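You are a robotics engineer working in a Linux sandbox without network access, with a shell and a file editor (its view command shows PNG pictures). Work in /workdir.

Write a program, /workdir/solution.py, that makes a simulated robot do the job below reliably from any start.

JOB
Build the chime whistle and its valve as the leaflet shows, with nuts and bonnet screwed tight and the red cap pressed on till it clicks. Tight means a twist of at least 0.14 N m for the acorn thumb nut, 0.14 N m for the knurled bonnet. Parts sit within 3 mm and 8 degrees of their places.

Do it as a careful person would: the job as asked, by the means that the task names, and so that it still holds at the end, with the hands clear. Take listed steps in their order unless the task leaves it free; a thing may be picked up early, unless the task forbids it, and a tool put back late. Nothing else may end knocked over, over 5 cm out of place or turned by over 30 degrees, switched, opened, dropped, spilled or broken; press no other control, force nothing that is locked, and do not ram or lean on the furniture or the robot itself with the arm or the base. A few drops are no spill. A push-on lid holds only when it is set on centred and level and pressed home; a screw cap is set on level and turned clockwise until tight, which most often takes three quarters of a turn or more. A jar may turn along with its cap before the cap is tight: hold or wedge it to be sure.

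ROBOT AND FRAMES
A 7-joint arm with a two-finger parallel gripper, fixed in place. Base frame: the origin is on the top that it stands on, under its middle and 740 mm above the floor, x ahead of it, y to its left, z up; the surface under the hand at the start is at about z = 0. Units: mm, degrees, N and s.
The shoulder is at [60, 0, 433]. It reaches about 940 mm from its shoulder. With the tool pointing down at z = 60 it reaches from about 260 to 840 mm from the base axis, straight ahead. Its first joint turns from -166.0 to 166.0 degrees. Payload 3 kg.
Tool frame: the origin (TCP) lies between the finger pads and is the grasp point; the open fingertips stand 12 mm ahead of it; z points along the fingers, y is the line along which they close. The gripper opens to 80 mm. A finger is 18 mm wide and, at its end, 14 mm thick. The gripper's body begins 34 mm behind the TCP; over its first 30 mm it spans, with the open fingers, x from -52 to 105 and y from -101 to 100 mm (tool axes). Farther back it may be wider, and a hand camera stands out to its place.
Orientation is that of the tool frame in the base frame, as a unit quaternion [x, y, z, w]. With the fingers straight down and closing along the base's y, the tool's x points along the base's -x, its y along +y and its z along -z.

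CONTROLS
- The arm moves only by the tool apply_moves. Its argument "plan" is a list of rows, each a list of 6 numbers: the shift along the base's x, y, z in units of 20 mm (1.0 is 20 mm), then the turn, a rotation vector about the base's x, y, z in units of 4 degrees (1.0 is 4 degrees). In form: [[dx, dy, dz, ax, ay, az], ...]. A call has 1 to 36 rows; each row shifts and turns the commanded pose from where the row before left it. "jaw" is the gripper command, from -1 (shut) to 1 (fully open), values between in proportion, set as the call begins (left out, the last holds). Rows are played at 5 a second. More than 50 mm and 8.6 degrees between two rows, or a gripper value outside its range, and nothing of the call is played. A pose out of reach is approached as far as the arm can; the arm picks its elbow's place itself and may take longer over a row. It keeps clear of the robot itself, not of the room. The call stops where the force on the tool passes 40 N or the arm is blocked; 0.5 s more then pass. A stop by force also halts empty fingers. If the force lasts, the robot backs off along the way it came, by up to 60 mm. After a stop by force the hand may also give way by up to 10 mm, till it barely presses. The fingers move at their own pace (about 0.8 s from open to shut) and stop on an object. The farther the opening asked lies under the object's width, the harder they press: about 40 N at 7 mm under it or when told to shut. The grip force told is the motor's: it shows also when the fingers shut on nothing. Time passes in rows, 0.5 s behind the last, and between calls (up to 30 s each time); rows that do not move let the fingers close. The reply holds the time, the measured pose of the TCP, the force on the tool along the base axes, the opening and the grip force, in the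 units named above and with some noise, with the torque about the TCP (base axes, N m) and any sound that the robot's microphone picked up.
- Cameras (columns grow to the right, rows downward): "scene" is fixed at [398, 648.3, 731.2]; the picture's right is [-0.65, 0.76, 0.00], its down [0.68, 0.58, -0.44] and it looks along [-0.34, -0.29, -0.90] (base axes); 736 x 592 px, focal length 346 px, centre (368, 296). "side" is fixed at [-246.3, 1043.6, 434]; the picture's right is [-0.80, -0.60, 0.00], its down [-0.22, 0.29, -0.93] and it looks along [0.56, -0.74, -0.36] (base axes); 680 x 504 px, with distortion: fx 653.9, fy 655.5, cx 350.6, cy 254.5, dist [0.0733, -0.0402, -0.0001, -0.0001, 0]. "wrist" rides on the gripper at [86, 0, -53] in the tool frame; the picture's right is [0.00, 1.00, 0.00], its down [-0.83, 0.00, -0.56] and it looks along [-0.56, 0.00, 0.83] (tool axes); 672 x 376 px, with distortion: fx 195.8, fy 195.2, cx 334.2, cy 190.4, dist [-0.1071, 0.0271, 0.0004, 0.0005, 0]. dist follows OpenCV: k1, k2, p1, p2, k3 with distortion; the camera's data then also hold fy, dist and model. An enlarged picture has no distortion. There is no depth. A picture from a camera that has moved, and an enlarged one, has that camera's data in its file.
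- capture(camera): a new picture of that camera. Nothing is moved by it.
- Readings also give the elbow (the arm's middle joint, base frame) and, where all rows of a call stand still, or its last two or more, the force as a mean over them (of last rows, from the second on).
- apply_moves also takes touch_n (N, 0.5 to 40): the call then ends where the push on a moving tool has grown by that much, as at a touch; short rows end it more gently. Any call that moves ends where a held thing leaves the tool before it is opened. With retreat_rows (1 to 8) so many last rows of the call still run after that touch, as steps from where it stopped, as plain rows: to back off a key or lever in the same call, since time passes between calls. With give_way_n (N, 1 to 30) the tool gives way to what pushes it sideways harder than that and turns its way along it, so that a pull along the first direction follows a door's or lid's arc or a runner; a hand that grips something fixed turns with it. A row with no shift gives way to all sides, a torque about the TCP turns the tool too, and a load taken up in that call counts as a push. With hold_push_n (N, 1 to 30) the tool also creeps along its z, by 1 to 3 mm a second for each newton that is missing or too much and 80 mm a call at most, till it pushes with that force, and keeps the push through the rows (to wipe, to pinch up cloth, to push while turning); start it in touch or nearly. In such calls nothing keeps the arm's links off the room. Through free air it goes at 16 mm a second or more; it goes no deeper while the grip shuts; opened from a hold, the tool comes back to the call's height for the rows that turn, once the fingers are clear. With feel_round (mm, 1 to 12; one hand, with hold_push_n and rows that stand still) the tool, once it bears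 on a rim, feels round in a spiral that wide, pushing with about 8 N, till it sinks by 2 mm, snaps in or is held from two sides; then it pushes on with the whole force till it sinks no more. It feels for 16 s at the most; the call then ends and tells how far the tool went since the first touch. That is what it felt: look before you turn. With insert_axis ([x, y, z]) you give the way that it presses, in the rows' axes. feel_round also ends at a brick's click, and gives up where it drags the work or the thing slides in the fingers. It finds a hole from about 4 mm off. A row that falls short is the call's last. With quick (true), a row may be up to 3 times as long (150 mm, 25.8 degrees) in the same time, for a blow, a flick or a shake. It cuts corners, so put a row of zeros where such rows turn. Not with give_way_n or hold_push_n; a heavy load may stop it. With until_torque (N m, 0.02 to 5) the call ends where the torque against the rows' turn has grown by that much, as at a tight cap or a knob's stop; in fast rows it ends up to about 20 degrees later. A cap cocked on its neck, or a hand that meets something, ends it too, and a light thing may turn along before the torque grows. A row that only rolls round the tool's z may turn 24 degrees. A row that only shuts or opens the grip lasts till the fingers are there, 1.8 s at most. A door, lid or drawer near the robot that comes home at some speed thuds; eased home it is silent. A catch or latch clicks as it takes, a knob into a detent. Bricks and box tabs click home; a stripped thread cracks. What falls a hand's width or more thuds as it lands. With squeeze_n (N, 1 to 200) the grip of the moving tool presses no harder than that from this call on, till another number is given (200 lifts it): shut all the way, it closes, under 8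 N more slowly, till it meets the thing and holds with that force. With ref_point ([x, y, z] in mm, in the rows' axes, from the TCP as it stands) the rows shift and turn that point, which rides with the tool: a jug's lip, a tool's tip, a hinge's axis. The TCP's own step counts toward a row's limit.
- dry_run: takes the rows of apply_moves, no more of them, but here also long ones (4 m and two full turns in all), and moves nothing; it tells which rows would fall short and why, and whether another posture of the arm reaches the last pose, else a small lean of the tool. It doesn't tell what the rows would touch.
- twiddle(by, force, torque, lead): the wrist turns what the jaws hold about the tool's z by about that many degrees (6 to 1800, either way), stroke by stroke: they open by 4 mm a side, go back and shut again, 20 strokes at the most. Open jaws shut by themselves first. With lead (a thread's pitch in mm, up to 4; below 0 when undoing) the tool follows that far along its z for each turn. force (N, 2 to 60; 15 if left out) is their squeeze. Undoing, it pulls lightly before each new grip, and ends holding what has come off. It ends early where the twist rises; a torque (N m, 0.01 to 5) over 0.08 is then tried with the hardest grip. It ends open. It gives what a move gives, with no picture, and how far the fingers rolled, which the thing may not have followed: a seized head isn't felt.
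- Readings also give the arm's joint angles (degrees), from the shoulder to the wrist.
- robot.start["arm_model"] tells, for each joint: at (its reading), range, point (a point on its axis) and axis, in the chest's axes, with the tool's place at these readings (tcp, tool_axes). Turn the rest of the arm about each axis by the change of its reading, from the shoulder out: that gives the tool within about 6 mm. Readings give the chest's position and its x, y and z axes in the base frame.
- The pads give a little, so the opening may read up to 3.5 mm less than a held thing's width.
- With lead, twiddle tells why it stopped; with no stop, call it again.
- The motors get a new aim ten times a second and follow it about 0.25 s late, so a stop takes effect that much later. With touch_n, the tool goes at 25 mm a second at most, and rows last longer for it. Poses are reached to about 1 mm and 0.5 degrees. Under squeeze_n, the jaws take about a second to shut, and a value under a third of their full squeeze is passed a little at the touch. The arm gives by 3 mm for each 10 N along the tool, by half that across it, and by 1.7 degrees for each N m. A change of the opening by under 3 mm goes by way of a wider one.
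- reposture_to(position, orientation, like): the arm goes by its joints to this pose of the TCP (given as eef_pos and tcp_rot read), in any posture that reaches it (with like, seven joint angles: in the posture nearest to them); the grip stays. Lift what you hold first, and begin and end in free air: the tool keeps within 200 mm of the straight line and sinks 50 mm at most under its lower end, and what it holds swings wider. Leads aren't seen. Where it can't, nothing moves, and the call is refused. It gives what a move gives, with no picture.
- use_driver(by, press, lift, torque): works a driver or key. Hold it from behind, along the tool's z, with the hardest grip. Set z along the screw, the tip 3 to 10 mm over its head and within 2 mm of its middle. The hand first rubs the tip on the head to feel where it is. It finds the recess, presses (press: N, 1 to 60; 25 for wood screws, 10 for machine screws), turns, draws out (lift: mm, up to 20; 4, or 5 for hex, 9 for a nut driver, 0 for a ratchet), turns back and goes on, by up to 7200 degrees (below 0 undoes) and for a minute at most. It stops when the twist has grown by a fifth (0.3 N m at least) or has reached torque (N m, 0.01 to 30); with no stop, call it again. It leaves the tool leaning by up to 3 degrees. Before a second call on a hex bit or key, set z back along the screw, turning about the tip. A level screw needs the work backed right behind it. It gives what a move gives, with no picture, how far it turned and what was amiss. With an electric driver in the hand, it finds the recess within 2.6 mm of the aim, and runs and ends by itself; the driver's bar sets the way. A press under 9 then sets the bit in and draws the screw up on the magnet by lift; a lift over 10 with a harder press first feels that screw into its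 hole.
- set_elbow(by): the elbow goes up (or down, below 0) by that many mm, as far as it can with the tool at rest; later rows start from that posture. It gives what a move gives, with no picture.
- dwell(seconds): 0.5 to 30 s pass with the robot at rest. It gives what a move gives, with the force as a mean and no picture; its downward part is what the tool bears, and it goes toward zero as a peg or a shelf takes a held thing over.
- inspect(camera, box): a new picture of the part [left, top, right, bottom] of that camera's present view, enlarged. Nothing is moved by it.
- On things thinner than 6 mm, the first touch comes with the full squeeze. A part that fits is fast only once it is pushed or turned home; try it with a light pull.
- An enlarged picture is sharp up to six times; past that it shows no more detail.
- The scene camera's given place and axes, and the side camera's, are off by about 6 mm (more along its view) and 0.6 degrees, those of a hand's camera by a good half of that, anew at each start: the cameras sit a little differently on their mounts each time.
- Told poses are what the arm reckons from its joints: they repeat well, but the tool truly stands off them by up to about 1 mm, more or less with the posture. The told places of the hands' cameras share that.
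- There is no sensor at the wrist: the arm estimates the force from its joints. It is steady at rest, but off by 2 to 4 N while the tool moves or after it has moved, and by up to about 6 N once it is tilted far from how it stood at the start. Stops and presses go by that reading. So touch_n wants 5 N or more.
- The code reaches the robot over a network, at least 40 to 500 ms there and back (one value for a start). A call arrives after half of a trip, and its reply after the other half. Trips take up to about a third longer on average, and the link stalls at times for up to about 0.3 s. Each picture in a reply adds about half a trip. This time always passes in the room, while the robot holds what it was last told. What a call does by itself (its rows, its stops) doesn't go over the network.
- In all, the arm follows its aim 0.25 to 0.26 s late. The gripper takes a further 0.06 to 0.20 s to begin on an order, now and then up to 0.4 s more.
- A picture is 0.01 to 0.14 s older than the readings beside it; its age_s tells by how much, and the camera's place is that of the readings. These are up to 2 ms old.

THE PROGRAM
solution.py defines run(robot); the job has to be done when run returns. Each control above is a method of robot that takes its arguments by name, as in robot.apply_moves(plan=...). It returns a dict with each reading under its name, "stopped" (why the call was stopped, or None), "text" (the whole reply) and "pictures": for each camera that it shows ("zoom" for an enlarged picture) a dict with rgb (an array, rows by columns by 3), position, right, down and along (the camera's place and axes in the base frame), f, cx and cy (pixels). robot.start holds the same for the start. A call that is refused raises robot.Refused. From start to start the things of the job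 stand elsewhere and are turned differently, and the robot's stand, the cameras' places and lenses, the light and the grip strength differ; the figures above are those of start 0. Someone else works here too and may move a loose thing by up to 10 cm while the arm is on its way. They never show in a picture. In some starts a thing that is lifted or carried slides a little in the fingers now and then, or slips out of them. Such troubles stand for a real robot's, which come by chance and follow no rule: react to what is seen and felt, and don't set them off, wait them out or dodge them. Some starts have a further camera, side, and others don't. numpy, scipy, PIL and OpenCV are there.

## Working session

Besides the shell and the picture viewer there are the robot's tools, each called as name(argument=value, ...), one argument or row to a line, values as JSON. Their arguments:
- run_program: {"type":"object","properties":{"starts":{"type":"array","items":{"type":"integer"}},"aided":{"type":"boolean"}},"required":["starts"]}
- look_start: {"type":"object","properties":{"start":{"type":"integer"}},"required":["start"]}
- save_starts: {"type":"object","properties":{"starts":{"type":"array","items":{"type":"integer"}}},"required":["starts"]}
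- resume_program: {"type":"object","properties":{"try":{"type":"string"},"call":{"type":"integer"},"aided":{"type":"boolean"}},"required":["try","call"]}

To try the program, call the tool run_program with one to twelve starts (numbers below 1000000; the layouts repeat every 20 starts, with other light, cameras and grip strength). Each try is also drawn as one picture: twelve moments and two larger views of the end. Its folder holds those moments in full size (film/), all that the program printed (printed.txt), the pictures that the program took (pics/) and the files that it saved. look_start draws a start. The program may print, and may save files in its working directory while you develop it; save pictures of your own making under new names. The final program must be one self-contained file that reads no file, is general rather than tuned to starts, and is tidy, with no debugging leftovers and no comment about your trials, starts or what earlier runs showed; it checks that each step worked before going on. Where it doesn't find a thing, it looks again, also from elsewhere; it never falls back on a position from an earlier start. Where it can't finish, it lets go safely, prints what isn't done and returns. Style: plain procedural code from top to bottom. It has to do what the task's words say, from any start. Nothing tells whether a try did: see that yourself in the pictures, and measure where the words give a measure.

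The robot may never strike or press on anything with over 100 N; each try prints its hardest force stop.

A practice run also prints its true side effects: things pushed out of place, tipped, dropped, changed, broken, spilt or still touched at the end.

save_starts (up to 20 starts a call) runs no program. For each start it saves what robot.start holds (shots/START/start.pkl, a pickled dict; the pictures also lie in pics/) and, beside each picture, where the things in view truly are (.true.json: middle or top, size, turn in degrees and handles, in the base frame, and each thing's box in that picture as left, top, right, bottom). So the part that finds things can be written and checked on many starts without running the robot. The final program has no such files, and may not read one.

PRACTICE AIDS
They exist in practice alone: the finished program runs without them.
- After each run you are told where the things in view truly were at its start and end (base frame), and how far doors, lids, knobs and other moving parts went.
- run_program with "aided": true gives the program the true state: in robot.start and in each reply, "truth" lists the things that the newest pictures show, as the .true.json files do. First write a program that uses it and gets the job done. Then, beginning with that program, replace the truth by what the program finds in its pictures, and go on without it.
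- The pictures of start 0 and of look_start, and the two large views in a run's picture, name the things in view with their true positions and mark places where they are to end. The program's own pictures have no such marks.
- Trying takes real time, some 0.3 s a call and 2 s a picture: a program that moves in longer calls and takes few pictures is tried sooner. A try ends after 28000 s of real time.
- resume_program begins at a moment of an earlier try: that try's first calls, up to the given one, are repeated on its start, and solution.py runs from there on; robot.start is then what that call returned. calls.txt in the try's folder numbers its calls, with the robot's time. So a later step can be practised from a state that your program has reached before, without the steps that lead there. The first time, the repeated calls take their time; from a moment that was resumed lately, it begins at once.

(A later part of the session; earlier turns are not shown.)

run_program(
  starts=[300,301,302,303,304,305,306,307,308,309,310,311],
)

```text
start 300: the program ran to its end; ended at 868 s after 498 calls; force stops 0; side effects: none; picture: runs/031_start300/film.png
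truly, at the start (base frame, mm): whistle manifold middle [354.0, 302.0, 70.0], turned -83.0 degrees; small steam chamber middle [125.0, 365.0, 11.0], turned 69.0 degrees; small whistle spindle middle [127.0, 622.0, 9.0], turned 82.0 degrees; small whistle bell middle [529.0, 566.0, 23.0], turned 33.0 degrees; middle steam chamber middle [265.0, 470.0, 11.0], turned 145.0 degrees; middle whistle spindle middle [269.0, 742.0, 35.0], turned 119.0 degrees; middle whistle bell middle [249.0, 362.0, 29.0], turned -115.0 degrees; large steam chamber middle [184.0, 554.0, 21.0], turned 106.0 degrees; large whistle spindle middle [467.0, 592.0, 52.0], turned 167.0 degrees; large whistle bell middle [215.0, 278.0, 36.0], turned -34.0 degrees; valve spring middle [238.0, 175.0, 15.0], turned 52.0 degrees; valve plunger middle [304.0, 153.0, 6.0], turned -159.0 degrees; acorn thumb nut middle [295.0, -64.0, 23.0], turned -150.0 degrees; acorn thumb nut middle [231.0, -138.0, 13.0], turned -129.0 degrees; acorn thumb nut middle [209.0, 36.0, 23.0], turned 102.0 degrees; knurled bonnet middle [377.0, -113.0, 17.0], turned -97.0 degrees
truly, at the end (base frame, mm): whistle manifold middle [354.0, 302.0, 70.0], turned -83.0 degrees; small steam chamber middle [344.0, 393.0, 42.0], turned 20.0 degrees; small whistle spindle middle [343.0, 393.0, 72.0], turned 55.0 degrees; small whistle bell middle [343.0, 393.0, 83.0], turned 147.0 degrees; middle steam chamber middle [350.0, 338.0, 42.0], turned 128.0 degrees; middle whistle spindle middle [350.0, 338.0, 79.0], turned 84.0 degrees; middle whistle bell middle [350.0, 337.0, 90.0], turned -119.0 degrees; large steam chamber middle [357.0, 276.0, 42.0], turned 62.0 degrees; large whistle spindle middle [357.0, 276.0, 86.0], turned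 157.0 degrees; large whistle bell middle [357.0, 276.0, 97.0], turned -50.0 degrees; valve spring middle [365.0, 211.0, 59.0], turned -127.0 degrees; valve plunger middle [225.0, 275.0, 6.0], turned -80.0 degrees; acorn thumb nut middle [350.0, 338.0, 131.0], turned -7.0 degrees; acorn thumb nut middle [358.0, 276.0, 145.0], turned -12.0 degrees; acorn thumb nut middle [344.0, 393.0, 118.0], turned -171.0 degrees; knurled bonnet middle [377.0, -113.0, 17.0], turned -97.0 degrees
[115 190s] small spindle: the small spindle slipped out of the fingers
[484 812s] plunger: the seat of the plunger could not be measured
[486 819s] plunger: the seat of the plunger could not be measured
[488 824s] plunger: the seat of the plunger could not be measured
[488 824s] plunger: the seat of the plunger could not be measured
[488 824s] plunger: the seat of the plunger could not be measured
[488 824s] plunger: the seat of the plunger could not be measured
[488 824s] plunger: the seat of the plunger could not be measured
[488 824s] plunger: the seat of the plunger could not be measured
[488 824s] plunger: the seat of the plunger could not be measured
[488 824s] plunger: the seat of the plunger could not be measured
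[488 824s] plunger: the seat of the plunger could not be measured
[488 824s] plunger: the seat of the plunger could not be measured
[488 824s] plunger: the seat of the plunger could not be measured
[488 824s] plunger: the seat of the plunger could not be measured
[488 824s] Stopping: dev: too many tries. Not done: plunger, bonnet, red cap.
[498 868s] end, real 1603 cpu 194

start 301: the program ran to its end; ended at 1233 s after 679 calls; force stops 0; side effects: none; picture: runs/031_start301/film.png
truly, at the start (base frame, mm): whistle manifold middle [384.0, -93.0, 70.0], turned -134.0 degrees; small steam chamber middle [366.0, 6.0, 11.0], turned -121.0 degrees; small whistle spindle middle [390.0, -218.0, 29.0], turned 51.0 degrees; small whistle bell middle [665.0, 223.0, 23.0], turned 111.0 degrees; middle steam chamber middle [648.0, 280.0, 11.0], turned -55.0 degrees; middle whistle spindle middle [569.0, 282.0, 45.0], turned 75.0 degrees; middle whistle bell middle [500.0, 225.0, 39.0], turned 76.0 degrees; large steam chamber middle [572.0, 109.0, 21.0], turned -41.0 degrees; large whistle spindle middle [430.0, 202.0, 52.0], turned -8.0 degrees; large whistle bell middle [308.0, 55.0, 36.0], turned -158.0 degrees; valve spring middle [182.0, -13.0, 15.0], turned -84.0 degrees; valve plunger middle [204.0, -203.0, 32.0], turned -124.0 degrees; acorn thumb nut middle [152.0, -196.0, 23.0], turned 134.0 degrees; acorn thumb nut middle [451.0, -134.0, 13.0], turned -63.0 degrees; acorn thumb nut middle [263.0, -338.0, 23.0], turned -147.0 degrees; knurled bonnet middle [92.0, -455.0, 17.0], turned 42.0 degrees
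truly, at the end (base frame, mm): whistle manifold middle [383.0, -93.0, 70.0], turned -135.0 degrees; small steam chamber middle [448.0, -27.0, 42.0], turned -127.0 degrees; small whistle spindle middle [448.0, -28.0, 72.0], turned 95.0 degrees; small whistle bell middle [448.0, -28.0, 83.0], turned 83.0 degrees; middle steam chamber middle [408.0, -68.0, 42.0], turned -116.0 degrees; middle whistle spindle middle [409.0, -68.0, 79.0], turned 40.0 degrees; middle whistle bell middle [409.0, -67.0, 90.0], turned 41.0 degrees; large steam chamber middle [365.0, -111.0, 42.0], turned -127.0 degrees; large whistle spindle middle [365.0, -111.0, 86.0], turned -56.0 degrees; large whistle bell middle [365.0, -111.0, 97.0], turned 168.0 degrees; valve spring middle [319.0, -158.0, 59.0], turned -118.0 degrees; valve plunger middle [319.0, -159.0, 88.0], turned -150.0 degrees; acorn thumb nut middle [448.0, -28.0, 118.0], turned -6.0 degrees; acorn thumb nut middle [409.0, -67.0, 131.0], turned -78.0 degrees; acorn thumb nut middle [365.0, -111.0, 145.0], turned -128.0 degrees; knurled bonnet middle [318.0, -158.0, 73.0], turned 48.0 degrees
[673 1233s] end, real 2216 cpu 154

start 302: the program ran to its end; ended at 1209 s after 664 calls; force stops 0; side effects: none; picture: runs/031_start302/film.png
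truly, at the start (base frame, mm): whistle manifold middle [411.0, 48.0, 70.0], turned -42.0 degrees; small steam chamber middle [533.0, 351.0, 11.0], turned -114.0 degrees; small whistle spindle middle [626.0, 109.0, 39.0], turned -84.0 degrees; small whistle bell middle [776.0, 41.0, 13.0], turned -145.0 degrees; middle steam chamber middle [564.0, 279.0, 21.0], turned -55.0 degrees; middle whistle spindle middle [766.0, 273.0, 35.0], turned 80.0 degrees; middle whistle bell middle [863.0, 116.0, 15.0], turned 80.0 degrees; large steam chamber middle [536.0, 102.0, 11.0], turned -3.0 degrees; large whistle spindle middle [692.0, 376.0, 42.0], turned 37.0 degrees; large whistle bell middle [440.0, 196.0, 36.0], turned -43.0 degrees; valve spring middle [266.0, -373.0, 25.0], turned -96.0 degrees; valve plunger middle [474.0, -103.0, 22.0], turned 19.0 degrees; acorn thumb nut middle [215.0, -111.0, 23.0], turned -158.0 degrees; acorn thumb nut middle [388.0, -104.0, 13.0], turned -59.0 degrees; acorn thumb nut middle [310.0, -27.0, 13.0], turned 99.0 degrees; knurled bonnet middle [162.0, -229.0, 27.0], turned -59.0 degrees
truly, at the end (base frame, mm): whistle manifold middle [411.0, 48.0, 70.0], turned -43.0 degrees; small steam chamber middle [344.0, 111.0, 42.0], turned -139.0 degrees; small whistle spindle middle [344.0, 111.0, 72.0], turned 81.0 degrees; small whistle bell middle [344.0, 110.0, 83.0], turned -178.0 degrees; middle steam chamber middle [384.0, 73.0, 42.0], turned -132.0 degrees; middle whistle spindle middle [385.0, 73.0, 79.0], turned 65.0 degrees; middle whistle bell middle [385.0, 72.0, 90.0], turned -125.0 degrees; large steam chamber middle [430.0, 31.0, 42.0], turned -17.0 degrees; large whistle spindle middle [431.0, 31.0, 86.0], turned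 4.0 degrees; large whistle bell middle [430.0, 31.0, 97.0], turned -74.0 degrees; valve spring middle [479.0, -14.0, 59.0], turned -51.0 degrees; valve plunger middle [479.0, -14.0, 88.0], turned -15.0 degrees; acorn thumb nut middle [430.0, 31.0, 145.0], turned 110.0 degrees; acorn thumb nut middle [385.0, 73.0, 131.0], turned -53.0 degrees; acorn thumb nut middle [343.0, 111.0, 118.0], turned 93.0 degrees; knurled bonnet middle [479.0, -14.0, 73.0], turned 20.0 degrees
[664 1209s] end, real 2129 cpu 164

start 303: the program ran to its end; ended at 1417 s after 752 calls; force stops 1, the hardest at 40 N; side effects: none; picture: runs/031_start303/film.png
truly, at the start (base frame, mm): whistle manifold middle [309.0, 364.0, 70.0], turned 1.0 degrees; small steam chamber middle [149.0, 596.0, 11.0], turned 127.0 degrees; small whistle spindle middle [306.0, 731.0, 29.0], turned -68.0 degrees; small whistle bell middle [373.0, 548.0, 33.0], turned -125.0 degrees; middle steam chamber middle [450.0, 558.0, 21.0], turned 105.0 degrees; middle whistle spindle middle [259.0, 748.0, 35.0], turned 62.0 degrees; middle whistle bell middle [513.0, 594.0, 29.0], turned 129.0 degrees; large steam chamber middle [279.0, 576.0, 21.0], turned -103.0 degrees; large whistle spindle middle [173.0, 708.0, 42.0], turned 154.0 degrees; large whistle bell middle [500.0, 710.0, 36.0], turned -167.0 degrees; valve spring middle [275.0, 182.0, 15.0], turned 50.0 degrees; valve plunger middle [425.0, 181.0, 22.0], turned -77.0 degrees; acorn thumb nut middle [294.0, -81.0, 23.0], turned -110.0 degrees; acorn thumb nut middle [439.0, 56.0, 23.0], turned -56.0 degrees; acorn thumb nut middle [384.0, 96.0, 23.0], turned 137.0 degrees; knurled bonnet middle [254.0, 125.0, 17.0], turned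 176.0 degrees
truly, at the end (base frame, mm): whistle manifold middle [308.0, 363.0, 70.0], turned 0.0 degrees; small steam chamber middle [215.0, 362.0, 42.0], turned -119.0 degrees; small whistle spindle middle [216.0, 363.0, 72.0], turned -103.0 degrees; small whistle bell middle [216.0, 362.0, 83.0], turned 10.0 degrees; middle steam chamber middle [272.0, 362.0, 42.0], turned 88.0 degrees; middle whistle spindle middle [272.0, 362.0, 79.0], turned 54.0 degrees; middle whistle bell middle [271.0, 363.0, 90.0], turned 111.0 degrees; large steam chamber middle [334.0, 363.0, 42.0], turned -118.0 degrees; large whistle spindle middle [334.0, 363.0, 86.0], turned 123.0 degrees; large whistle bell middle [333.0, 363.0, 97.0], turned 9.0 degrees; valve spring middle [400.0, 363.0, 59.0], turned 36.0 degrees; valve plunger middle [400.0, 363.0, 88.0], turned -34.0 degrees; acorn thumb nut middle [272.0, 363.0, 131.0], turned -108.0 degrees; acorn thumb nut middle [334.0, 363.0, 145.0], turned 29.0 degrees; acorn thumb nut middle [216.0, 362.0, 118.0], turned 165.0 degrees; knurled bonnet middle [400.0, 363.0, 73.0], turned -162.0 degrees
[174 275s] large spindle: the large spindle slipped out of the fingers
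[216 332s] small bell: the small bell has shifted in the fingers
[217 333s] small bell: the small bell slipped out of the fingers
[250 393s] middle bell: the middle bell is not where it was
[409 690s] nut on the middle bell: the nut slipped out of the fingers
[752 1417s] end, real 2365 cpu 177

start 304: the program ran to its end; ended at 1399 s after 639 calls; force stops 0; side effects: none; picture: runs/031_start304/film.png
truly, at the start (base frame, mm): whistle manifold middle [395.0, -38.0, 70.0], turned -28.0 degrees; small steam chamber middle [582.0, 59.0, 11.0], turned -122.0 degrees; small whistle spindle middle [757.0, 327.0, 29.0], turned -8.0 degrees; small whistle bell middle [409.0, 151.0, 23.0], turned -28.0 degrees; middle steam chamber middle [334.0, 142.0, 11.0], turned 157.0 degrees; middle whistle spindle middle [509.0, 242.0, 45.0], turned 116.0 degrees; middle whistle bell middle [823.0, 237.0, 16.0], turned 107.0 degrees; large steam chamber middle [482.0, 49.0, 11.0], turned -28.0 degrees; large whistle spindle middle [438.0, 264.0, 42.0], turned -26.0 degrees; large whistle bell middle [524.0, 349.0, 19.0], turned -145.0 degrees; valve spring middle [569.0, -16.0, 15.0], turned -61.0 degrees; valve plunger middle [267.0, -133.0, 32.0], turned 156.0 degrees; acorn thumb nut middle [175.0, -303.0, 23.0], turned -137.0 degrees; acorn thumb nut middle [208.0, -227.0, 23.0], turned 132.0 degrees; acorn thumb nut middle [189.0, -83.0, 23.0], turned 54.0 degrees; knurled bonnet middle [305.0, -416.0, 17.0], turned -84.0 degrees
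truly, at the end (base frame, mm): whistle manifold middle [394.0, -39.0, 70.0], turned -29.0 degrees; small steam chamber middle [314.0, 6.0, 42.0], turned 120.0 degrees; small whistle spindle middle [314.0, 6.0, 72.0], turned 140.0 degrees; small whistle bell middle [314.0, 6.0, 83.0], turned 59.0 degrees; middle steam chamber middle [363.0, -22.0, 42.0], turned 109.0 degrees; middle whistle spindle middle [363.0, -21.0, 79.0], turned -86.0 degrees; middle whistle bell middle [363.0, -22.0, 90.0], turned -85.0 degrees; large steam chamber middle [417.0, -52.0, 42.0], turned -40.0 degrees; large whistle spindle middle [417.0, -52.0, 86.0], turned -64.0 degrees; large whistle bell middle [417.0, -52.0, 97.0], turned -126.0 degrees; valve spring middle [475.0, -83.0, 59.0], turned -94.0 degrees; valve plunger middle [474.0, -83.0, 88.0], turned -159.0 degrees; acorn thumb nut middle [417.0, -51.0, 145.0], turned -92.0 degrees; acorn thumb nut middle [363.0, -21.0, 131.0], turned 160.0 degrees; acorn thumb nut middle [314.0, 6.0, 118.0], turned 61.0 degrees; knurled bonnet middle [475.0, -83.0, 73.0], turned -28.0 degrees
[636 1399s] end, real 2430 cpu 197

start 305: the program ran to its end; ended at 1075 s after 634 calls; force stops 2, the hardest at 40 N; side effects: none; picture: runs/031_start305/film.png
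truly, at the start (base frame, mm): whistle manifold middle [405.0, -308.0, 70.0], turned -180.0 degrees; small steam chamber middle [673.0, -122.0, 11.0], turned 141.0 degrees; small whistle spindle middle [659.0, -522.0, 29.0], turned 108.0 degrees; small whistle bell middle [852.0, -250.0, 23.0], turned -102.0 degrees; middle steam chamber middle [358.0, -153.0, 11.0], turned 108.0 degrees; middle whistle spindle middle [799.0, -200.0, 45.0], turned -155.0 degrees; middle whistle bell middle [682.0, -173.0, 39.0], turned -86.0 degrees; large steam chamber middle [842.0, -183.0, 11.0], turned -139.0 degrees; large whistle spindle middle [491.0, -175.0, 42.0], turned -66.0 degrees; large whistle bell middle [487.0, -419.0, 36.0], turned -36.0 degrees; valve spring middle [-45.0, -327.0, 15.0], turned 78.0 degrees; valve plunger middle [40.0, -469.0, 32.0], turned -110.0 degrees; acorn thumb nut middle [433.0, -171.0, 13.0], turned -8.0 degrees; acorn thumb nut middle [307.0, -139.0, 13.0], turned 55.0 degrees; acorn thumb nut middle [243.0, -240.0, 13.0], turned -35.0 degrees; knurled bonnet middle [31.0, -224.0, 27.0], turned 13.0 degrees
truly, at the end (base frame, mm): whistle manifold middle [405.0, -307.0, 70.0], turned 179.0 degrees; small steam chamber middle [497.0, -308.0, 42.0], turned 115.0 degrees; small whistle spindle middle [497.0, -308.0, 72.0], turned 7.0 degrees; small whistle bell middle [497.0, -308.0, 83.0], turned 57.0 degrees; middle steam chamber middle [440.0, -307.0, 42.0], turned 84.0 degrees; middle whistle spindle middle [441.0, -307.0, 79.0], turned 166.0 degrees; middle whistle bell middle [441.0, -307.0, 90.0], turned -109.0 degrees; large steam chamber middle [378.0, -306.0, 42.0], turned 166.0 degrees; large whistle spindle middle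 [379.0, -306.0, 86.0], turned -81.0 degrees; large whistle bell middle [379.0, -306.0, 97.0], turned -44.0 degrees; valve spring middle [313.0, -306.0, 59.0], turned 138.0 degrees; valve plunger middle [313.0, -305.0, 88.0], turned -51.0 degrees; acorn thumb nut middle [497.0, -308.0, 118.0], turned 62.0 degrees; acorn thumb nut middle [441.0, -307.0, 131.0], turned 8.0 degrees; acorn thumb nut middle [379.0, -306.0, 145.0], turned -26.0 degrees; knurled bonnet middle [313.0, -305.0, 73.0], turned -16.0 degrees
[634 1075s] end, real 1961 cpu 124

start 306: the program ran to its end; ended at 1378 s after 697 calls; force stops 0; side effects: none; picture: runs/031_start306/film.png
truly, at the start (base frame, mm): whistle manifold middle [370.0, 204.0, 70.0], turned -82.0 degrees; small steam chamber middle [219.0, 230.0, 11.0], turned 95.0 degrees; small whistle spindle middle [214.0, 410.0, 39.0], turned 12.0 degrees; small whistle bell middle [301.0, 595.0, 33.0], turned -78.0 degrees; middle steam chamber middle [146.0, 349.0, 11.0], turned 116.0 degrees; middle whistle spindle middle [530.0, 441.0, 35.0], turned -175.0 degrees; middle whistle bell middle [386.0, 382.0, 39.0], turned 138.0 degrees; large steam chamber middle [225.0, 612.0, 21.0], turned -35.0 degrees; large whistle spindle middle [318.0, 661.0, 42.0], turned -165.0 degrees; large whistle bell middle [517.0, 481.0, 19.0], turned -113.0 degrees; valve spring middle [153.0, 102.0, 15.0], turned 64.0 degrees; acorn thumb nut middle [388.0, -239.0, 13.0], turned 0.0 degrees; acorn thumb nut middle [279.0, 36.0, 13.0], turned 54.0 degrees; acorn thumb nut middle [371.0, -132.0, 23.0], turned 159.0 degrees; knurled bonnet middle [447.0, -111.0, 27.0], turned 174.0 degrees; red valve cap middle [246.0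, -253.0, 8.0], turned -75.0 degrees
truly, at the end (base frame, mm): whistle manifold middle [369.0, 205.0, 70.0], turned -83.0 degrees; small steam chamber middle [357.0, 296.0, 42.0], turned -45.0 degrees; small whistle spindle middle [357.0, 296.0, 72.0], turned 4.0 degrees; small whistle bell middle [357.0, 296.0, 83.0], turned -100.0 degrees; middle steam chamber middle [364.0, 241.0, 42.0], turned 66.0 degrees; middle whistle spindle middle [364.0, 241.0, 79.0], turned 112.0 degrees; middle whistle bell middle [364.0, 241.0, 90.0], turned 134.0 degrees; large steam chamber middle [372.0, 179.0, 42.0], turned -78.0 degrees; large whistle spindle middle [372.0, 179.0, 86.0], turned 157.0 degrees; large whistle bell middle [372.0, 179.0, 97.0], turned -85.0 degrees; valve spring middle [380.0, 113.0, 59.0], turned -25.0 degrees; acorn thumb nut middle [372.0, 179.0, 145.0], turned 53.0 degrees; acorn thumb nut middle [357.0, 296.0, 118.0], turned 168.0 degrees; acorn thumb nut middle [364.0, 240.0, 131.0], turned -165.0 degrees; knurled bonnet middle [380.0, 113.0, 73.0], turned -152.0 degrees; red valve cap middle [380.0, 114.0, 109.0], turned -31.0 degrees
[91 181s] small chamber: the small chamber does not go on
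[109 206s] middle chamber: the middle chamber is not where it was
[696 1378s] end, real 2323 cpu 203

start 307: the program ran to its end; ended at 1273 s after 722 calls; force stops 0; side effects: none; picture: runs/031_start307/film.png
truly, at the start (base frame, mm): whistle manifold middle [300.0, -330.0, 70.0], turned 180.0 degrees; small steam chamber middle [301.0, -216.0, 11.0], turned 23.0 degrees; small whistle spindle middle [253.0, -235.0, 29.0], turned 15.0 degrees; small whistle bell middle [680.0, -160.0, 33.0], turned -159.0 degrees; middle steam chamber middle [534.0, -204.0, 21.0], turned 112.0 degrees; middle whistle spindle middle [696.0, -510.0, 35.0], turned -21.0 degrees; middle whistle bell middle [416.0, -255.0, 29.0], turned 90.0 degrees; large steam chamber middle [644.0, -341.0, 21.0], turned 110.0 degrees; large whistle spindle middle [600.0, -518.0, 12.0], turned 173.0 degrees; large whistle bell middle [259.0, -118.0, 36.0], turned -73.0 degrees; valve plunger middle [-126.0, -256.0, 22.0], turned 91.0 degrees; acorn thumb nut middle [395.0, -430.0, 13.0], turned 49.0 degrees; acorn thumb nut middle [-38.0, -373.0, 23.0], turned 43.0 degrees; acorn thumb nut middle [100.0, -281.0, 23.0], turned -84.0 degrees; knurled bonnet middle [-5.0, -440.0, 27.0], turned -114.0 degrees; red valve cap middle [241.0, -176.0, 8.0], turned 61.0 degrees
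truly, at the end (base frame, mm): whistle manifold middle [299.0, -330.0, 70.0], turned 179.0 degrees; small steam chamber middle [391.0, -331.0, 42.0], turned 166.0 degrees; small whistle spindle middle [391.0, -331.0, 72.0], turned 13.0 degrees; small whistle bell middle [391.0, -331.0, 83.0], turned 178.0 degrees; middle steam chamber middle [335.0, -330.0, 42.0], turned 84.0 degrees; middle whistle spindle middle [335.0, -331.0, 79.0], turned -30.0 degrees; middle whistle bell middle [335.0, -330.0, 90.0], turned 43.0 degrees; large steam chamber middle [273.0, -330.0, 42.0], turned 90.0 degrees; large whistle spindle middle [274.0, -330.0, 86.0], turned -122.0 degrees; large whistle bell middle [273.0, -329.0, 97.0], turned 146.0 degrees; valve plunger middle [207.0, -330.0, 88.0], turned 152.0 degrees; acorn thumb nut middle [273.0, -330.0, 145.0], turned 64.0 degrees; acorn thumb nut middle [335.0, -330.0, 131.0], turned 78.0 degrees; acorn thumb nut middle [391.0, -331.0, 118.0], turned -74.0 degrees; knurled bonnet middle [207.0, -329.0, 73.0], turned 100.0 degrees; red valve cap middle [207.0, -330.0, 109.0], turned -79.0 degrees
[57 125s] small chamber: the small chamber slipped out of the fingers
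[719 1273s] end, real 2245 cpu 193

start 308: the program ran to its end; ended at 2131 s after 1180 calls; force stops 15, the hardest at 40 N; side effects: none; picture: runs/031_start308/film.png
truly, at the start (base frame, mm): whistle manifold middle [283.0, 354.0, 70.0], turned 17.0 degrees; small steam chamber middle [140.0, 558.0, 11.0], turned 109.0 degrees; small whistle spindle middle [198.0, 515.0, 29.0], turned 79.0 degrees; small whistle bell middle [238.0, 507.0, 23.0], turned 177.0 degrees; middle steam chamber middle [151.0, 751.0, 11.0], turned -41.0 degrees; middle whistle spindle middle [276.0, 693.0, 45.0], turned 74.0 degrees; middle whistle bell middle [112.0, 628.0, 29.0], turned -51.0 degrees; large steam chamber middle [500.0, 652.0, 11.0], turned -63.0 degrees; large whistle spindle middle [421.0, 774.0, 52.0], turned -156.0 degrees; large whistle bell middle [414.0, 516.0, 36.0], turned 54.0 degrees; valve spring middle [491.0, 107.0, 6.0], turned 110.0 degrees; valve plunger middle [300.0, 229.0, 22.0], turned -59.0 degrees; acorn thumb nut middle [403.0, -12.0, 13.0], turned -132.0 degrees; acorn thumb nut middle [225.0, 73.0, 23.0], turned -11.0 degrees; acorn thumb nut middle [285.0, 140.0, 23.0], turned -75.0 degrees; knurled bonnet middle [347.0, -35.0, 13.0], turned 13.0 degrees
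truly, at the end (base frame, mm): whistle manifold middle [267.0, 351.0, 70.0], turned 10.0 degrees; small steam chamber middle [177.0, 335.0, 42.0], turned 88.0 degrees; small whistle spindle middle [177.0, 335.0, 72.0], turned 43.0 degrees; small whistle bell middle [177.0, 334.0, 83.0], turned 155.0 degrees; middle steam chamber middle [232.0, 345.0, 42.0], turned -65.0 degrees; middle whistle spindle middle [232.0, 345.0, 79.0], turned 34.0 degrees; middle whistle bell middle [232.0, 345.0, 90.0], turned -110.0 degrees; large steam chamber middle [293.0, 356.0, 43.0], turned -172.0 degrees; large whistle spindle middle [293.0, 356.0, 86.0], turned 12.0 degrees; large whistle bell middle [293.0, 356.0, 97.0], turned 51.0 degrees; valve spring middle [491.0, 107.0, 6.0], turned 110.0 degrees; valve plunger middle [300.0, 229.0, 22.0], turned -59.0 degrees; acorn thumb nut middle [403.0, -12.0, 13.0], turned -132.0 degrees; acorn thumb nut middle [232.0, 345.0, 131.0], turned 59.0 degrees; acorn thumb nut middle [177.0, 335.0, 118.0], turned -20.0 degrees; knurled bonnet middle [347.0, -35.0, 13.0], turned 13.0 degrees
[86 176s] small chamber: the small chamber was not gripped
[119 223s] middle chamber: the middle chamber is not where it was
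[484 847s] nut on the middle bell: the nut does not get tight
[559 986s] nut on the middle bell: the nut does not get tight
[634 1130s] nut on the middle bell: the nut does not get tight
[709 1273s] nut on the middle bell: the nut does not get tight
[714 1279s] nut on the middle bell: the manifold has moved
[788 1416s] nut on the middle bell: the nut does not get tight
[793 1422s] nut on the middle bell: the manifold has moved
[871 1562s] nut on the middle bell: the nut does not get tight
[876 1567s] nut on the middle bell: the manifold has moved
[948 1705s] nut on the middle bell: the nut does not get tight
[1023 1844s] nut on the middle bell: the nut does not get tight
[1098 1984s] nut on the middle bell: the nut does not get tight
[1103 1989s] nut on the middle bell: the manifold has moved
[1177 2128s] nut on the middle bell: the nut does not get tight
[1177 2128s] Stopping: dev: too many tries. Not done: nut on the middle bell, nut on the large bell, spring, plunger, bonnet, red cap.
[1180 2131s] end, real 3431 cpu 148

start 309: the program ran to its end; ended at 1223 s after 638 calls; force stops 1, the hardest at 40 N; side effects: none; picture: runs/031_start309/film.png
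truly, at the start (base frame, mm): whistle manifold middle [440.0, -7.0, 70.0], turned 58.0 degrees; small steam chamber middle [599.0, 338.0, 21.0], turned 46.0 degrees; small whistle spindle middle [734.0, 330.0, 9.0], turned 131.0 degrees; small whistle bell middle [637.0, 195.0, 33.0], turned 27.0 degrees; middle steam chamber middle [452.0, 192.0, 11.0], turned 161.0 degrees; middle whistle spindle middle [692.0, 372.0, 35.0], turned -145.0 degrees; middle whistle bell middle [540.0, -60.0, 29.0], turned -16.0 degrees; large steam chamber middle [579.0, 168.0, 21.0], turned 139.0 degrees; large whistle spindle middle [767.0, 185.0, 52.0], turned -118.0 degrees; large whistle bell middle [340.0, 64.0, 36.0], turned -120.0 degrees; valve spring middle [235.0, -92.0, 25.0], turned 163.0 degrees; valve plunger middle [390.0, -295.0, 22.0], turned -172.0 degrees; acorn thumb nut middle [344.0, 134.0, 13.0], turned 129.0 degrees; acorn thumb nut middle [410.0, -339.0, 13.0], turned -92.0 degrees; acorn thumb nut middle [64.0, -265.0, 13.0], turned 98.0 degrees; knurled bonnet middle [199.0, -355.0, 17.0], turned -109.0 degrees
truly, at the end (base frame, mm): whistle manifold middle [439.0, -6.0, 70.0], turned 58.0 degrees; small steam chamber middle [390.0, -83.0, 42.0], turned -69.0 degrees; small whistle spindle middle [390.0, -83.0, 72.0], turned 71.0 degrees; small whistle bell middle [389.0, -83.0, 83.0], turned 15.0 degrees; middle steam chamber middle [420.0, -36.0, 42.0], turned 112.0 degrees; middle whistle spindle middle [420.0, -36.0, 79.0], turned -168.0 degrees; middle whistle bell middle [420.0, -36.0, 90.0], turned -18.0 degrees; large steam chamber middle [453.0, 17.0, 42.0], turned 129.0 degrees; large whistle spindle middle [453.0, 17.0, 86.0], turned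 -128.0 degrees; large whistle bell middle [453.0, 16.0, 97.0], turned -143.0 degrees; valve spring middle [488.0, 72.0, 59.0], turned 61.0 degrees; valve plunger middle [488.0, 72.0, 88.0], turned -32.0 degrees; acorn thumb nut middle [453.0, 16.0, 145.0], turned 89.0 degrees; acorn thumb nut middle [390.0, -83.0, 118.0], turned -3.0 degrees; acorn thumb nut middle [420.0, -36.0, 131.0], turned 154.0 degrees; knurled bonnet middle [488.0, 72.0, 73.0], turned 43.0 degrees
[638 1223s] end, real 2120 cpu 164

start 310: the program ran to its end; ended at 1158 s after 624 calls; force stops 2, the hardest at 40 N; side effects: none; picture: runs/031_start310/film.png
truly, at the start (base frame, mm): whistle manifold middle [383.0, 56.0, 70.0], turned 139.0 degrees; small steam chamber middle [745.0, 52.0, 11.0], turned -38.0 degrees; small whistle spindle middle [662.0, 341.0, 39.0], turned -75.0 degrees; small whistle bell middle [614.0, 43.0, 33.0], turned 65.0 degrees; middle steam chamber middle [596.0, 378.0, 11.0], turned -98.0 degrees; middle whistle spindle middle [798.0, 132.0, 45.0], turned -147.0 degrees; middle whistle bell middle [697.0, 351.0, 29.0], turned 63.0 degrees; large steam chamber middle [436.0, 134.0, 11.0], turned -48.0 degrees; large whistle spindle middle [644.0, 408.0, 42.0], turned -25.0 degrees; large whistle bell middle [448.0, 274.0, 36.0], turned 100.0 degrees; valve spring middle [232.0, -225.0, 25.0], turned -180.0 degrees; valve plunger middle [295.0, -140.0, 32.0], turned 102.0 degrees; acorn thumb nut middle [113.0, -196.0, 23.0], turned -103.0 degrees; acorn thumb nut middle [174.0, -205.0, 23.0], turned 107.0 degrees; acorn thumb nut middle [203.0, -354.0, 13.0], turned -148.0 degrees; knurled bonnet middle [68.0, -284.0, 17.0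], turned 122.0 degrees
truly, at the end (base frame, mm): whistle manifold middle [382.0, 56.0, 70.0], turned 138.0 degrees; small steam chamber middle [451.0, -6.0, 42.0], turned 45.0 degrees; small whistle spindle middle [451.0, -6.0, 72.0], turned -104.0 degrees; small whistle bell middle [450.0, -6.0, 83.0], turned 57.0 degrees; middle steam chamber middle [409.0, 31.0, 42.0], turned -136.0 degrees; middle whistle spindle middle [409.0, 32.0, 79.0], turned -160.0 degrees; middle whistle bell middle [409.0, 32.0, 90.0], turned 30.0 degrees; large steam chamber middle [363.0, 73.0, 42.0], turned -54.0 degrees; large whistle spindle middle [363.0, 73.0, 86.0], turned -45.0 degrees; large whistle bell middle [363.0, 73.0, 97.0], turned 107.0 degrees; valve spring middle [314.0, 117.0, 59.0], turned -24.0 degrees; valve plunger middle [314.0, 118.0, 88.0], turned -139.0 degrees; acorn thumb nut middle [409.0, 32.0, 131.0], turned -177.0 degrees; acorn thumb nut middle [450.0, -6.0, 118.0], turned -9.0 degrees; acorn thumb nut middle [363.0, 73.0, 145.0], turned -72.0 degrees; knurled bonnet middle [314.0, 117.0, 73.0], turned 28.0 degrees
[624 1158s] end, real 2008 cpu 157

start 311: the program ran to its end; ended at 1628 s after 723 calls; force stops 0; side effects: none; picture: runs/031_start311/film.png
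truly, at the start (base frame, mm): whistle manifold middle [358.0, -75.0, 70.0], turned -134.0 degrees; small steam chamber middle [565.0, 290.0, 21.0], turned 164.0 degrees; small whistle spindle middle [596.0, 95.0, 39.0], turned 142.0 degrees; small whistle bell middle [745.0, 9.0, 13.0], turned 34.0 degrees; middle steam chamber middle [528.0, 228.0, 21.0], turned -51.0 degrees; middle whistle spindle middle [716.0, 173.0, 35.0], turned -150.0 degrees; middle whistle bell middle [310.0, 25.0, 29.0], turned 7.0 degrees; large steam chamber middle [393.0, 184.0, 14.0], turned -70.0 degrees; large whistle spindle middle [405.0, 260.0, 12.0], turned 36.0 degrees; large whistle bell middle [633.0, 299.0, 18.0], turned 130.0 degrees; valve spring middle [206.0, -499.0, 15.0], turned -110.0 degrees; valve plunger middle [108.0, -437.0, 22.0], turned -111.0 degrees; acorn thumb nut middle [253.0, -57.0, 13.0], turned 161.0 degrees; acorn thumb nut middle [33.0, -283.0, 23.0], turned -131.0 degrees; acorn thumb nut middle [380.0, -221.0, 13.0], turned 28.0 degrees; knurled bonnet middle [218.0, -182.0, 17.0], turned 100.0 degrees
truly, at the end (base frame, mm): whistle manifold middle [357.0, -74.0, 70.0], turned -134.0 degrees; small steam chamber middle [422.0, -9.0, 42.0], turned 129.0 degrees; small whistle spindle middle [422.0, -8.0, 72.0], turned 126.0 degrees; small whistle bell middle [422.0, -9.0, 83.0], turned -84.0 degrees; middle steam chamber middle [382.0, -49.0, 42.0], turned -156.0 degrees; middle whistle spindle middle [383.0, -49.0, 79.0], turned -164.0 degrees; middle whistle bell middle [382.0, -49.0, 90.0], turned -4.0 degrees; large steam chamber middle [339.0, -93.0, 42.0], turned -114.0 degrees; large whistle spindle middle [339.0, -93.0, 86.0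], turned -53.0 degrees; large whistle bell middle [339.0, -93.0, 97.0], turned -76.0 degrees; valve spring middle [293.0, -140.0, 59.0], turned -132.0 degrees; valve plunger middle [293.0, -140.0, 88.0], turned 57.0 degrees; acorn thumb nut middle [422.0, -9.0, 118.0], turned 74.0 degrees; acorn thumb nut middle [382.0, -49.0, 131.0], turned -67.0 degrees; acorn thumb nut middle [339.0, -93.0, 145.0], turned 47.0 degrees; knurled bonnet middle [293.0, -140.0, 73.0], turned 99.0 degrees
[720 1628s] end, real 2608 cpu 257
```

```bash
cd /workdir; cat dev/end.py; dev/py dev/end.py 031; cat src/70_fit.py src/80_screw.py
```

```text
"""end.py run-number: the last close look of each try, with the sounds and stops"""
from at import *
ims=[]
for d in sorted(glob.glob(f'runs/{sys.argv[1]}_*')):
    R=records(os.path.basename(d));r=unpack([r[2] for r in R if r[0]=='inspect'][-1]);t=open(d+'/trace.txt').read()
    print(d,'snap',t.count('heard: snap'),'crack',t.count('crack'),'thud',t.count('thud'),'torque stops',t.count('torque grew'),'done',t.count(': done'))
    ims.append(txt(cv2.resize(bright(r['pictures']['zoom']['rgb']),None,fx=.5,fy=.5,interpolation=cv2.INTER_AREA),(d[-6:],)))
grid(ims,4,'/tmp/a.png')
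runs/031_start300 snap 0 crack 0 thud 0 torque stops 6 done 13
runs/031_start301 snap 1 crack 0 thud 0 torque stops 8 done 16
runs/031_start302 snap 1 crack 0 thud 1 torque stops 8 done 16
runs/031_start303 snap 1 crack 0 thud 2 torque stops 11 done 16
runs/031_start304 snap 1 crack 0 thud 0 torque stops 8 done 16
runs/031_start305 snap 1 crack 0 thud 0 torque stops 8 done 16
runs/031_start306 snap 1 crack 0 thud 0 torque stops 8 done 16
runs/031_start307 snap 1 crack 0 thud 1 torque stops 8 done 16
runs/031_start308 snap 0 crack 0 thud 0 torque stops 7 done 10
runs/031_start309 snap 1 crack 0 thud 0 torque stops 8 done 16
runs/031_start310 snap 1 crack 0 thud 0 torque stops 8 done 16
runs/031_start311 snap 1 crack 0 thud 0 torque stops 8 done 16
# ---------------------------------------------------------------- putting a part on

def refit_manifold(cell, view, pose, spans):
    keep = lambda view, points: ~hidden_by_hand(view, cell['held'], points)
    values, support, _ = fit_manifold(cell, [view], pose, [4, 4, 2, 0.01] + [0.001] * 6, spans, keep)
    return values[:3], support


def track_manifold(cell):
    """Measures the manifold's place anew and tells by how many mm it has moved. If it is not seen from
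    here, searches for it from further off, and comes back if it turns out to have stayed where it was."""
    before, entry = manifold_points(cell), (*cell['aim'], cell['joints'])
    pose, support = refit_manifold(cell, look_at(cell, before, 15), cell['manifold'], [3, 2, 1.5, 1, 0.7, 0.5, 0.4])
    for searches in range(4):
        if support > 0.5:
            cell['manifold'] = pose
            moved = np.linalg.norm(manifold_points(cell) - before, axis=1).max()
            if searches and moved <= 5:
                travel(cell, *entry)
            return moved
        rise(cell, 200)
        if stand_over(cell, placed(cell['manifold'], 60 * UP), 400):
            found = find_manifold(cell, [photograph(cell)], near(cell['manifold'], 160), 0.4)
            view = look_at(cell, before, 110)
            starts = [cell['manifold']] + ([] if found is None else [found, found + [0, 0, 180]])
            pose, support = max((refit_manifold(cell, view, start, [10, 8, 6, 4, 3, 2, 1.5, 1, 0.7]) for start in starts), key=lambda fit: fit[1])
    raise Trouble('the manifold was not found again')


def find_tip(cell, shape, foot, low, high):
    """Where the axis of something upright on the manifold is, going by its edges between two heights."""
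    foot = placed(cell['manifold'], foot)
    view = look_at(cell, foot * [1, 1, 0] + np.array([low * UP, high * UP]), shape['radius'] + 8)
    keep = lambda view, points: (points[:, 2] > low) & (points[:, 2] < high + 1) & ~hidden_by_hand(view, cell['held'], points)
    model = part_model(shape, lambda values: (foot + np.append(values, 0), UP), 0.5)
    values, support, _ = fit_edges([view], model, np.zeros(2), [1.5, 1.5], FINE_SPANS, keep)
    return (foot + np.append(values, 0)) * [1, 1, 0], support


def bring(cell, step):
    """Carries the held part to its seat and measures both. Gives the plan, with the seat's place."""
    for _ in range(4):
        plan = plan_placing(cell, room_of(cell), cell['held'], step)
        if plan is None:
            cell['held']['unsure'] = True
            raise Trouble(f"the {step['name']} cannot be put on as it is held")
        cell['tried'].append((plan['home'], plan['R']))
        try:
            travel(cell, plan['high'][0], plan['R'], plan['high'][1])
        except NoWay:
            continue
        if track_manifold(cell) > 5:
            continue
        go(cell, plan['view'], plan['R'], rest=2)
        if check_hold(cell) > 4:
            continue
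        plan['tip'], support = find_tip(cell, *step['onto'], step['over'][2] - step['bare'], step['over'][2])
        if support > 0.3:
            return plan
    raise Trouble(f"the seat of the {step['name']} could not be measured")


def lower_onto(cell, step, plan):
    """Lowers the held part onto its seat; where it lands on the rim, lifts it and feels for the hole."""
    hold = cell['held']
    R = upright_frame(hold, plan['azimuth'])
    first, last = plan['tip'] - R @ hold['foot'], placed(cell['manifold'], step['over']) * [1, 1, 0] - R @ hold['foot']
    last = last if step['name'] in ('plunger', 'bonnet', 'cap') else first
    goal = step['home'] + plan['drop'] - (3 if step['drop'] == 0 and step['name'] != 'plunger' else 0)
    go(cell, first + max(step['over'][2] + 12, (cell['p'] - first)[2]) * UP, R, rest=0)
    for offset in FEELERS @ turn(2, plan['azimuth']).T:
        go(cell, first + offset + (step['entry'] + 4) * UP, R, speed=90, rest=2)
        if offset.any() and check_hold(cell) > 2:
            break
        reply = slide(cell, first + offset + max(goal, step['entry'] - 7) * UP, speed=25, rest=0, touch_n=step['push']) if last is not first else None
        if not (reply and reply['stopped']):
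            slide(cell, last + offset + goal * UP, speed=25, touch_n=step['push'])
        if (cell['p'] - first)[2] < step['inside']:
            return
    raise Trouble(f"the {step['name']} does not go on")


def shows_colour(cell, view, part):
    """Whether a picture has an upright part's colour where its upper end should be."""
    shape = SHAPES[part['name']]
    points = part['foot'] + shape['skin'][shape['skin'][:, 2] > 0.7 * shape['height']] * [0.7, 0.7, 1]
    shares = sample(colours(cell, view)[shape['colour']], project(view, points[~behind_hand(view, points)]))
    return shares.sum() > 0.15 * len(shares)


def seated(cell, step, height):
    """Looks whether a step's part sits on its seat, with its foot at about that height."""
    part = dict(name=step['name'], axis=UP, foot=placed(cell['manifold'], step['over'] * [1, 1, 0] + height * UP))
    others = [(SHAPES[other['name']], placed(cell['manifold'], other['foot'])) for other in cell['built'] if other['step'] != step['title']]
    others = [(shape, foot) for shape, foot in others + [(FITTINGS[3][0], placed(cell['manifold'], FITTINGS[3][1]))]
              if np.linalg.norm((foot - part['foot'])[:2]) > 5 or foot[2] + shape['height'] < height + SHAPES[part['name']]['height'] - 3]

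    def keep(view, points):
        return ~np.any([behind_part(shape, foot, UP, points, view['p']) for shape, foot in others], 0)
    for attempt in range(3):
        if attempt == 0 or stand_over(cell, middle(part), 190):
            view = look_at(cell, surface(part), 12)
            fits = [fit_part([view], dict(part, foot=part['foot'] + up * UP), [0.8, 0.8, 1.5, 1, 1, 0.01], FINE_SPANS, keep=keep) for up in (0, 2.5, -2.5)]
            found, support = max(fits, key=lambda fit: fit[1])
            if support > 0.5 * SHAPES[part['name']]['crisp'] and abs(found['foot'][2] - height) < 4 and shows_colour(cell, view, part):
                return True
    return False


def enter_built(cell, step, height):
    cell['built'] = [part for part in cell['built'] if part['step'] != step['title']]
    cell['built'].append(dict(step=step['title'], name=step['name'], axis=UP, foot=step['over'] * [1, 1, 0] + height * UP))


def put_on(cell, step):
    """Puts the held part on its seat, lets go and sees that it has stayed there."""
    plan, cell['clicked'] = bring(cell, step), False
    lower_onto(cell, step, plan)
    if 'tight' in step:
        start_thread(cell, step)
    spot = cell['p']
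    let_go(cell)
    rise(cell, max(step['over'][2], step['home'] + SHAPES[step['name']]['height']) + 20)
    if not seated(cell, step, step['home']):
        cell['lost'] = step['name'], spot
        raise Trouble(f"the {step['name']} is not on its seat")
    enter_built(cell, step, step['home'])
# ---------------------------------------------------------------- screwing and pressing

def sweep(cell, centre, angle, sink=0.0, rate=24, **options):
    """Turns the hand clockwise about the vertical line through a centre. Tells whether it was stopped."""
    p, R = cell['aim']
    rolling = R[2, 2] < -0.9995 and np.linalg.norm((p - centre)[:2]) < 0.01
    count = int(abs(angle) / min(rate, 24 if rolling else 8) - 0.001) + 1
    places = [swung(p, R, centre, angle * share)[0] - sink * share * UP for share in np.linspace(0, 1, count + 1)]
    rows = [np.append(shift / 20, (R[:, 2] if rolling else -UP) * angle / count / 4).tolist() for shift in np.diff(places, axis=0)]
    if send(cell, 'apply_moves', plan=[[0.0] * 6] * ('jaw' in options) + rows, **options)['stopped']:
        return True
    cell['aim'] = places[-1], swung(p, R, centre, angle)[1]
    return False


def start_thread(cell, step):
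    """Gives the held part its first turn on the thread, pressing lightly."""
    p, R = cell['p'] - 1.2 * UP, upright_frame(cell['held'], heading(np.cross(UP, cell['R'][:, 1])))
    centre = p + R @ cell['held']['foot']
    slide(cell, p, R, rest=0)
    angle = turning_room(room_of(cell), p, R, centre, cell['held']['width'] + 8, cell['joints'], 1)[0]
    if angle > 0:
        sweep(cell, centre, min(angle, 200 if R[2, 2] < -0.95 else 90), rate=8 if R[2, 2] < -0.95 else 4)


def resists(cell, step, plan):
    """Tries a nut or bonnet with short slow turns. Tells whether it stands up to the twist that counts as tight."""
    held = 0
    for _ in range(4):
        held += sweep(cell, plan['centre'], min(25, plan['span']), rate=5, jaw=-1, squeeze_n=SQUEEZE[step['name']], until_torque=TIGHT)
        set_jaws(cell, plan['opening'], squeeze_n=200)
        go(cell, *plan['pose'], rest=0)
        if held == 2:
            return True
    return False


def stroke(cell, step, plan, angle):
    """Grips a nut or bonnet, turns it by an angle, lets go and turns back. Once it is tight, the fingers slip on it."""
    (p, R), centre, sink = plan['pose'], plan['centre'], PITCH * angle / 360
    stopped = sweep(cell, centre, angle, sink, jaw=-1, squeeze_n=SQUEEZE[step['name']])
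    if not -3.5 < cell['opening'] - SHAPES[step['name']]['grips'][0][1] < 2.5:
        cell['lost'] = cell['built'].pop()['name'], centre
        raise Trouble(f"the {step['name']} is not between the fingers")
    if stopped:
        set_jaws(cell, plan['opening'], squeeze_n=200)
        angle, sink = angle / 2 - spin_of(cell['R'] @ swung(p, R, centre, angle / 2)[1].T)[2], 0
        go(cell, *swung(p, R, centre, angle), rest=0)
    if sweep(cell, centre, -angle, -sink, jaw=plan['opening'] / 40 - 1, squeeze_n=200):
        raise Trouble(f"the hand was stopped as it turned round the {step['name']}")
    part = cell['built'][-1]
    part['foot'] = part['foot'] - UP * min(PITCH * angle / 360, part['foot'][2] - step['tight'])


def tighten(cell, step):
    """Screws a started nut or bonnet down, stroke by stroke, until it is tight."""
    plan = plan_strokes(dict(cell, built=cell['built'][:-1]), step)
    if plan is None or plan['span'] < 20:
        raise Trouble(f"there is no room to turn the {step['name']}")
    p, R = plan['pose']
    cell['tried'].append((p, R))
    travel(cell, p + 50 * UP, R, plan['posture'], opening=plan['opening'] + 6)
    if track_manifold(cell) > 3:
        raise Trouble('the manifold has moved')
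    shift = (placed(cell['manifold'], step['over']) - plan['centre']) * [1, 1, 0]
    plan.update(pose=(p + shift, R), centre=plan['centre'] + shift)
    go(cell, p + shift + 28 * UP, R, rest=0, jaw=plan['opening'] / 40 - 1)
    go(cell, p + shift, speed=25, touch_n=10)
    for turns in [(cell['built'][-1]['foot'][2] - step['tight']) / PITCH + 1.7] + [1] * 3:
        count = int(np.ceil(360 * turns / min(plan['span'], 275)))
        for _ in range(count):
            stroke(cell, step, plan, 360 * turns / count)
        if resists(cell, step, plan):
            break
    else:
        raise Trouble(f"the {step['name']} does not get tight")
    rise(cell, 180)
    if not seated(cell, step, step['tight']):
        cell['lost'] = cell['built'].pop()['name'], plan['centre']
        raise Trouble(f"the {step['name']} is not down on its seat")


def press_home(cell, step):
    """Presses the cap down with the shut fingertips until it clicks."""
    room, ways = room_of(cell), []
    top = placed(cell['manifold'], step['over']) * [1, 1, 0] + (step['home'] + SHAPES['cap']['height'] + 12) * UP
    for R in tool_frame(np.arange(0, 360, 20)):
        found = posture_for(room, top, R, cell['joints'], 0.01, [top + 30 * UP])
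        if found and hand_clearance(room_of(dict(cell, built=cell['built'][:-1])), top - 8 * UP, R, 6) > 0:
            ways.append((found[1] + tried_before(cell, top, R), R, found[0]))
    if not ways:
        raise Trouble('there is no room to press the cap')
    _, R, posture = min(ways, key=lambda way: way[0])
    cell['tried'].append((top, R))
    travel(cell, top + 30 * UP, R, posture, opening=0)
    if track_manifold(cell) > 2:
        raise Trouble('the manifold has moved')
    for force in (25, 31):
        if not cell['clicked']:
            go(cell, top + 10 * UP, rest=2)
            slide(cell, top - 16 * UP, speed=10, touch_n=force)
    rise(cell, 170)
    if not seated(cell, step, step['home']):
        cell['lost'] = cell['built'].pop()['name'], top
        raise Trouble('the cap is not on its stem')
    if not cell['clicked']:
        raise Trouble('the cap has not clicked')
```

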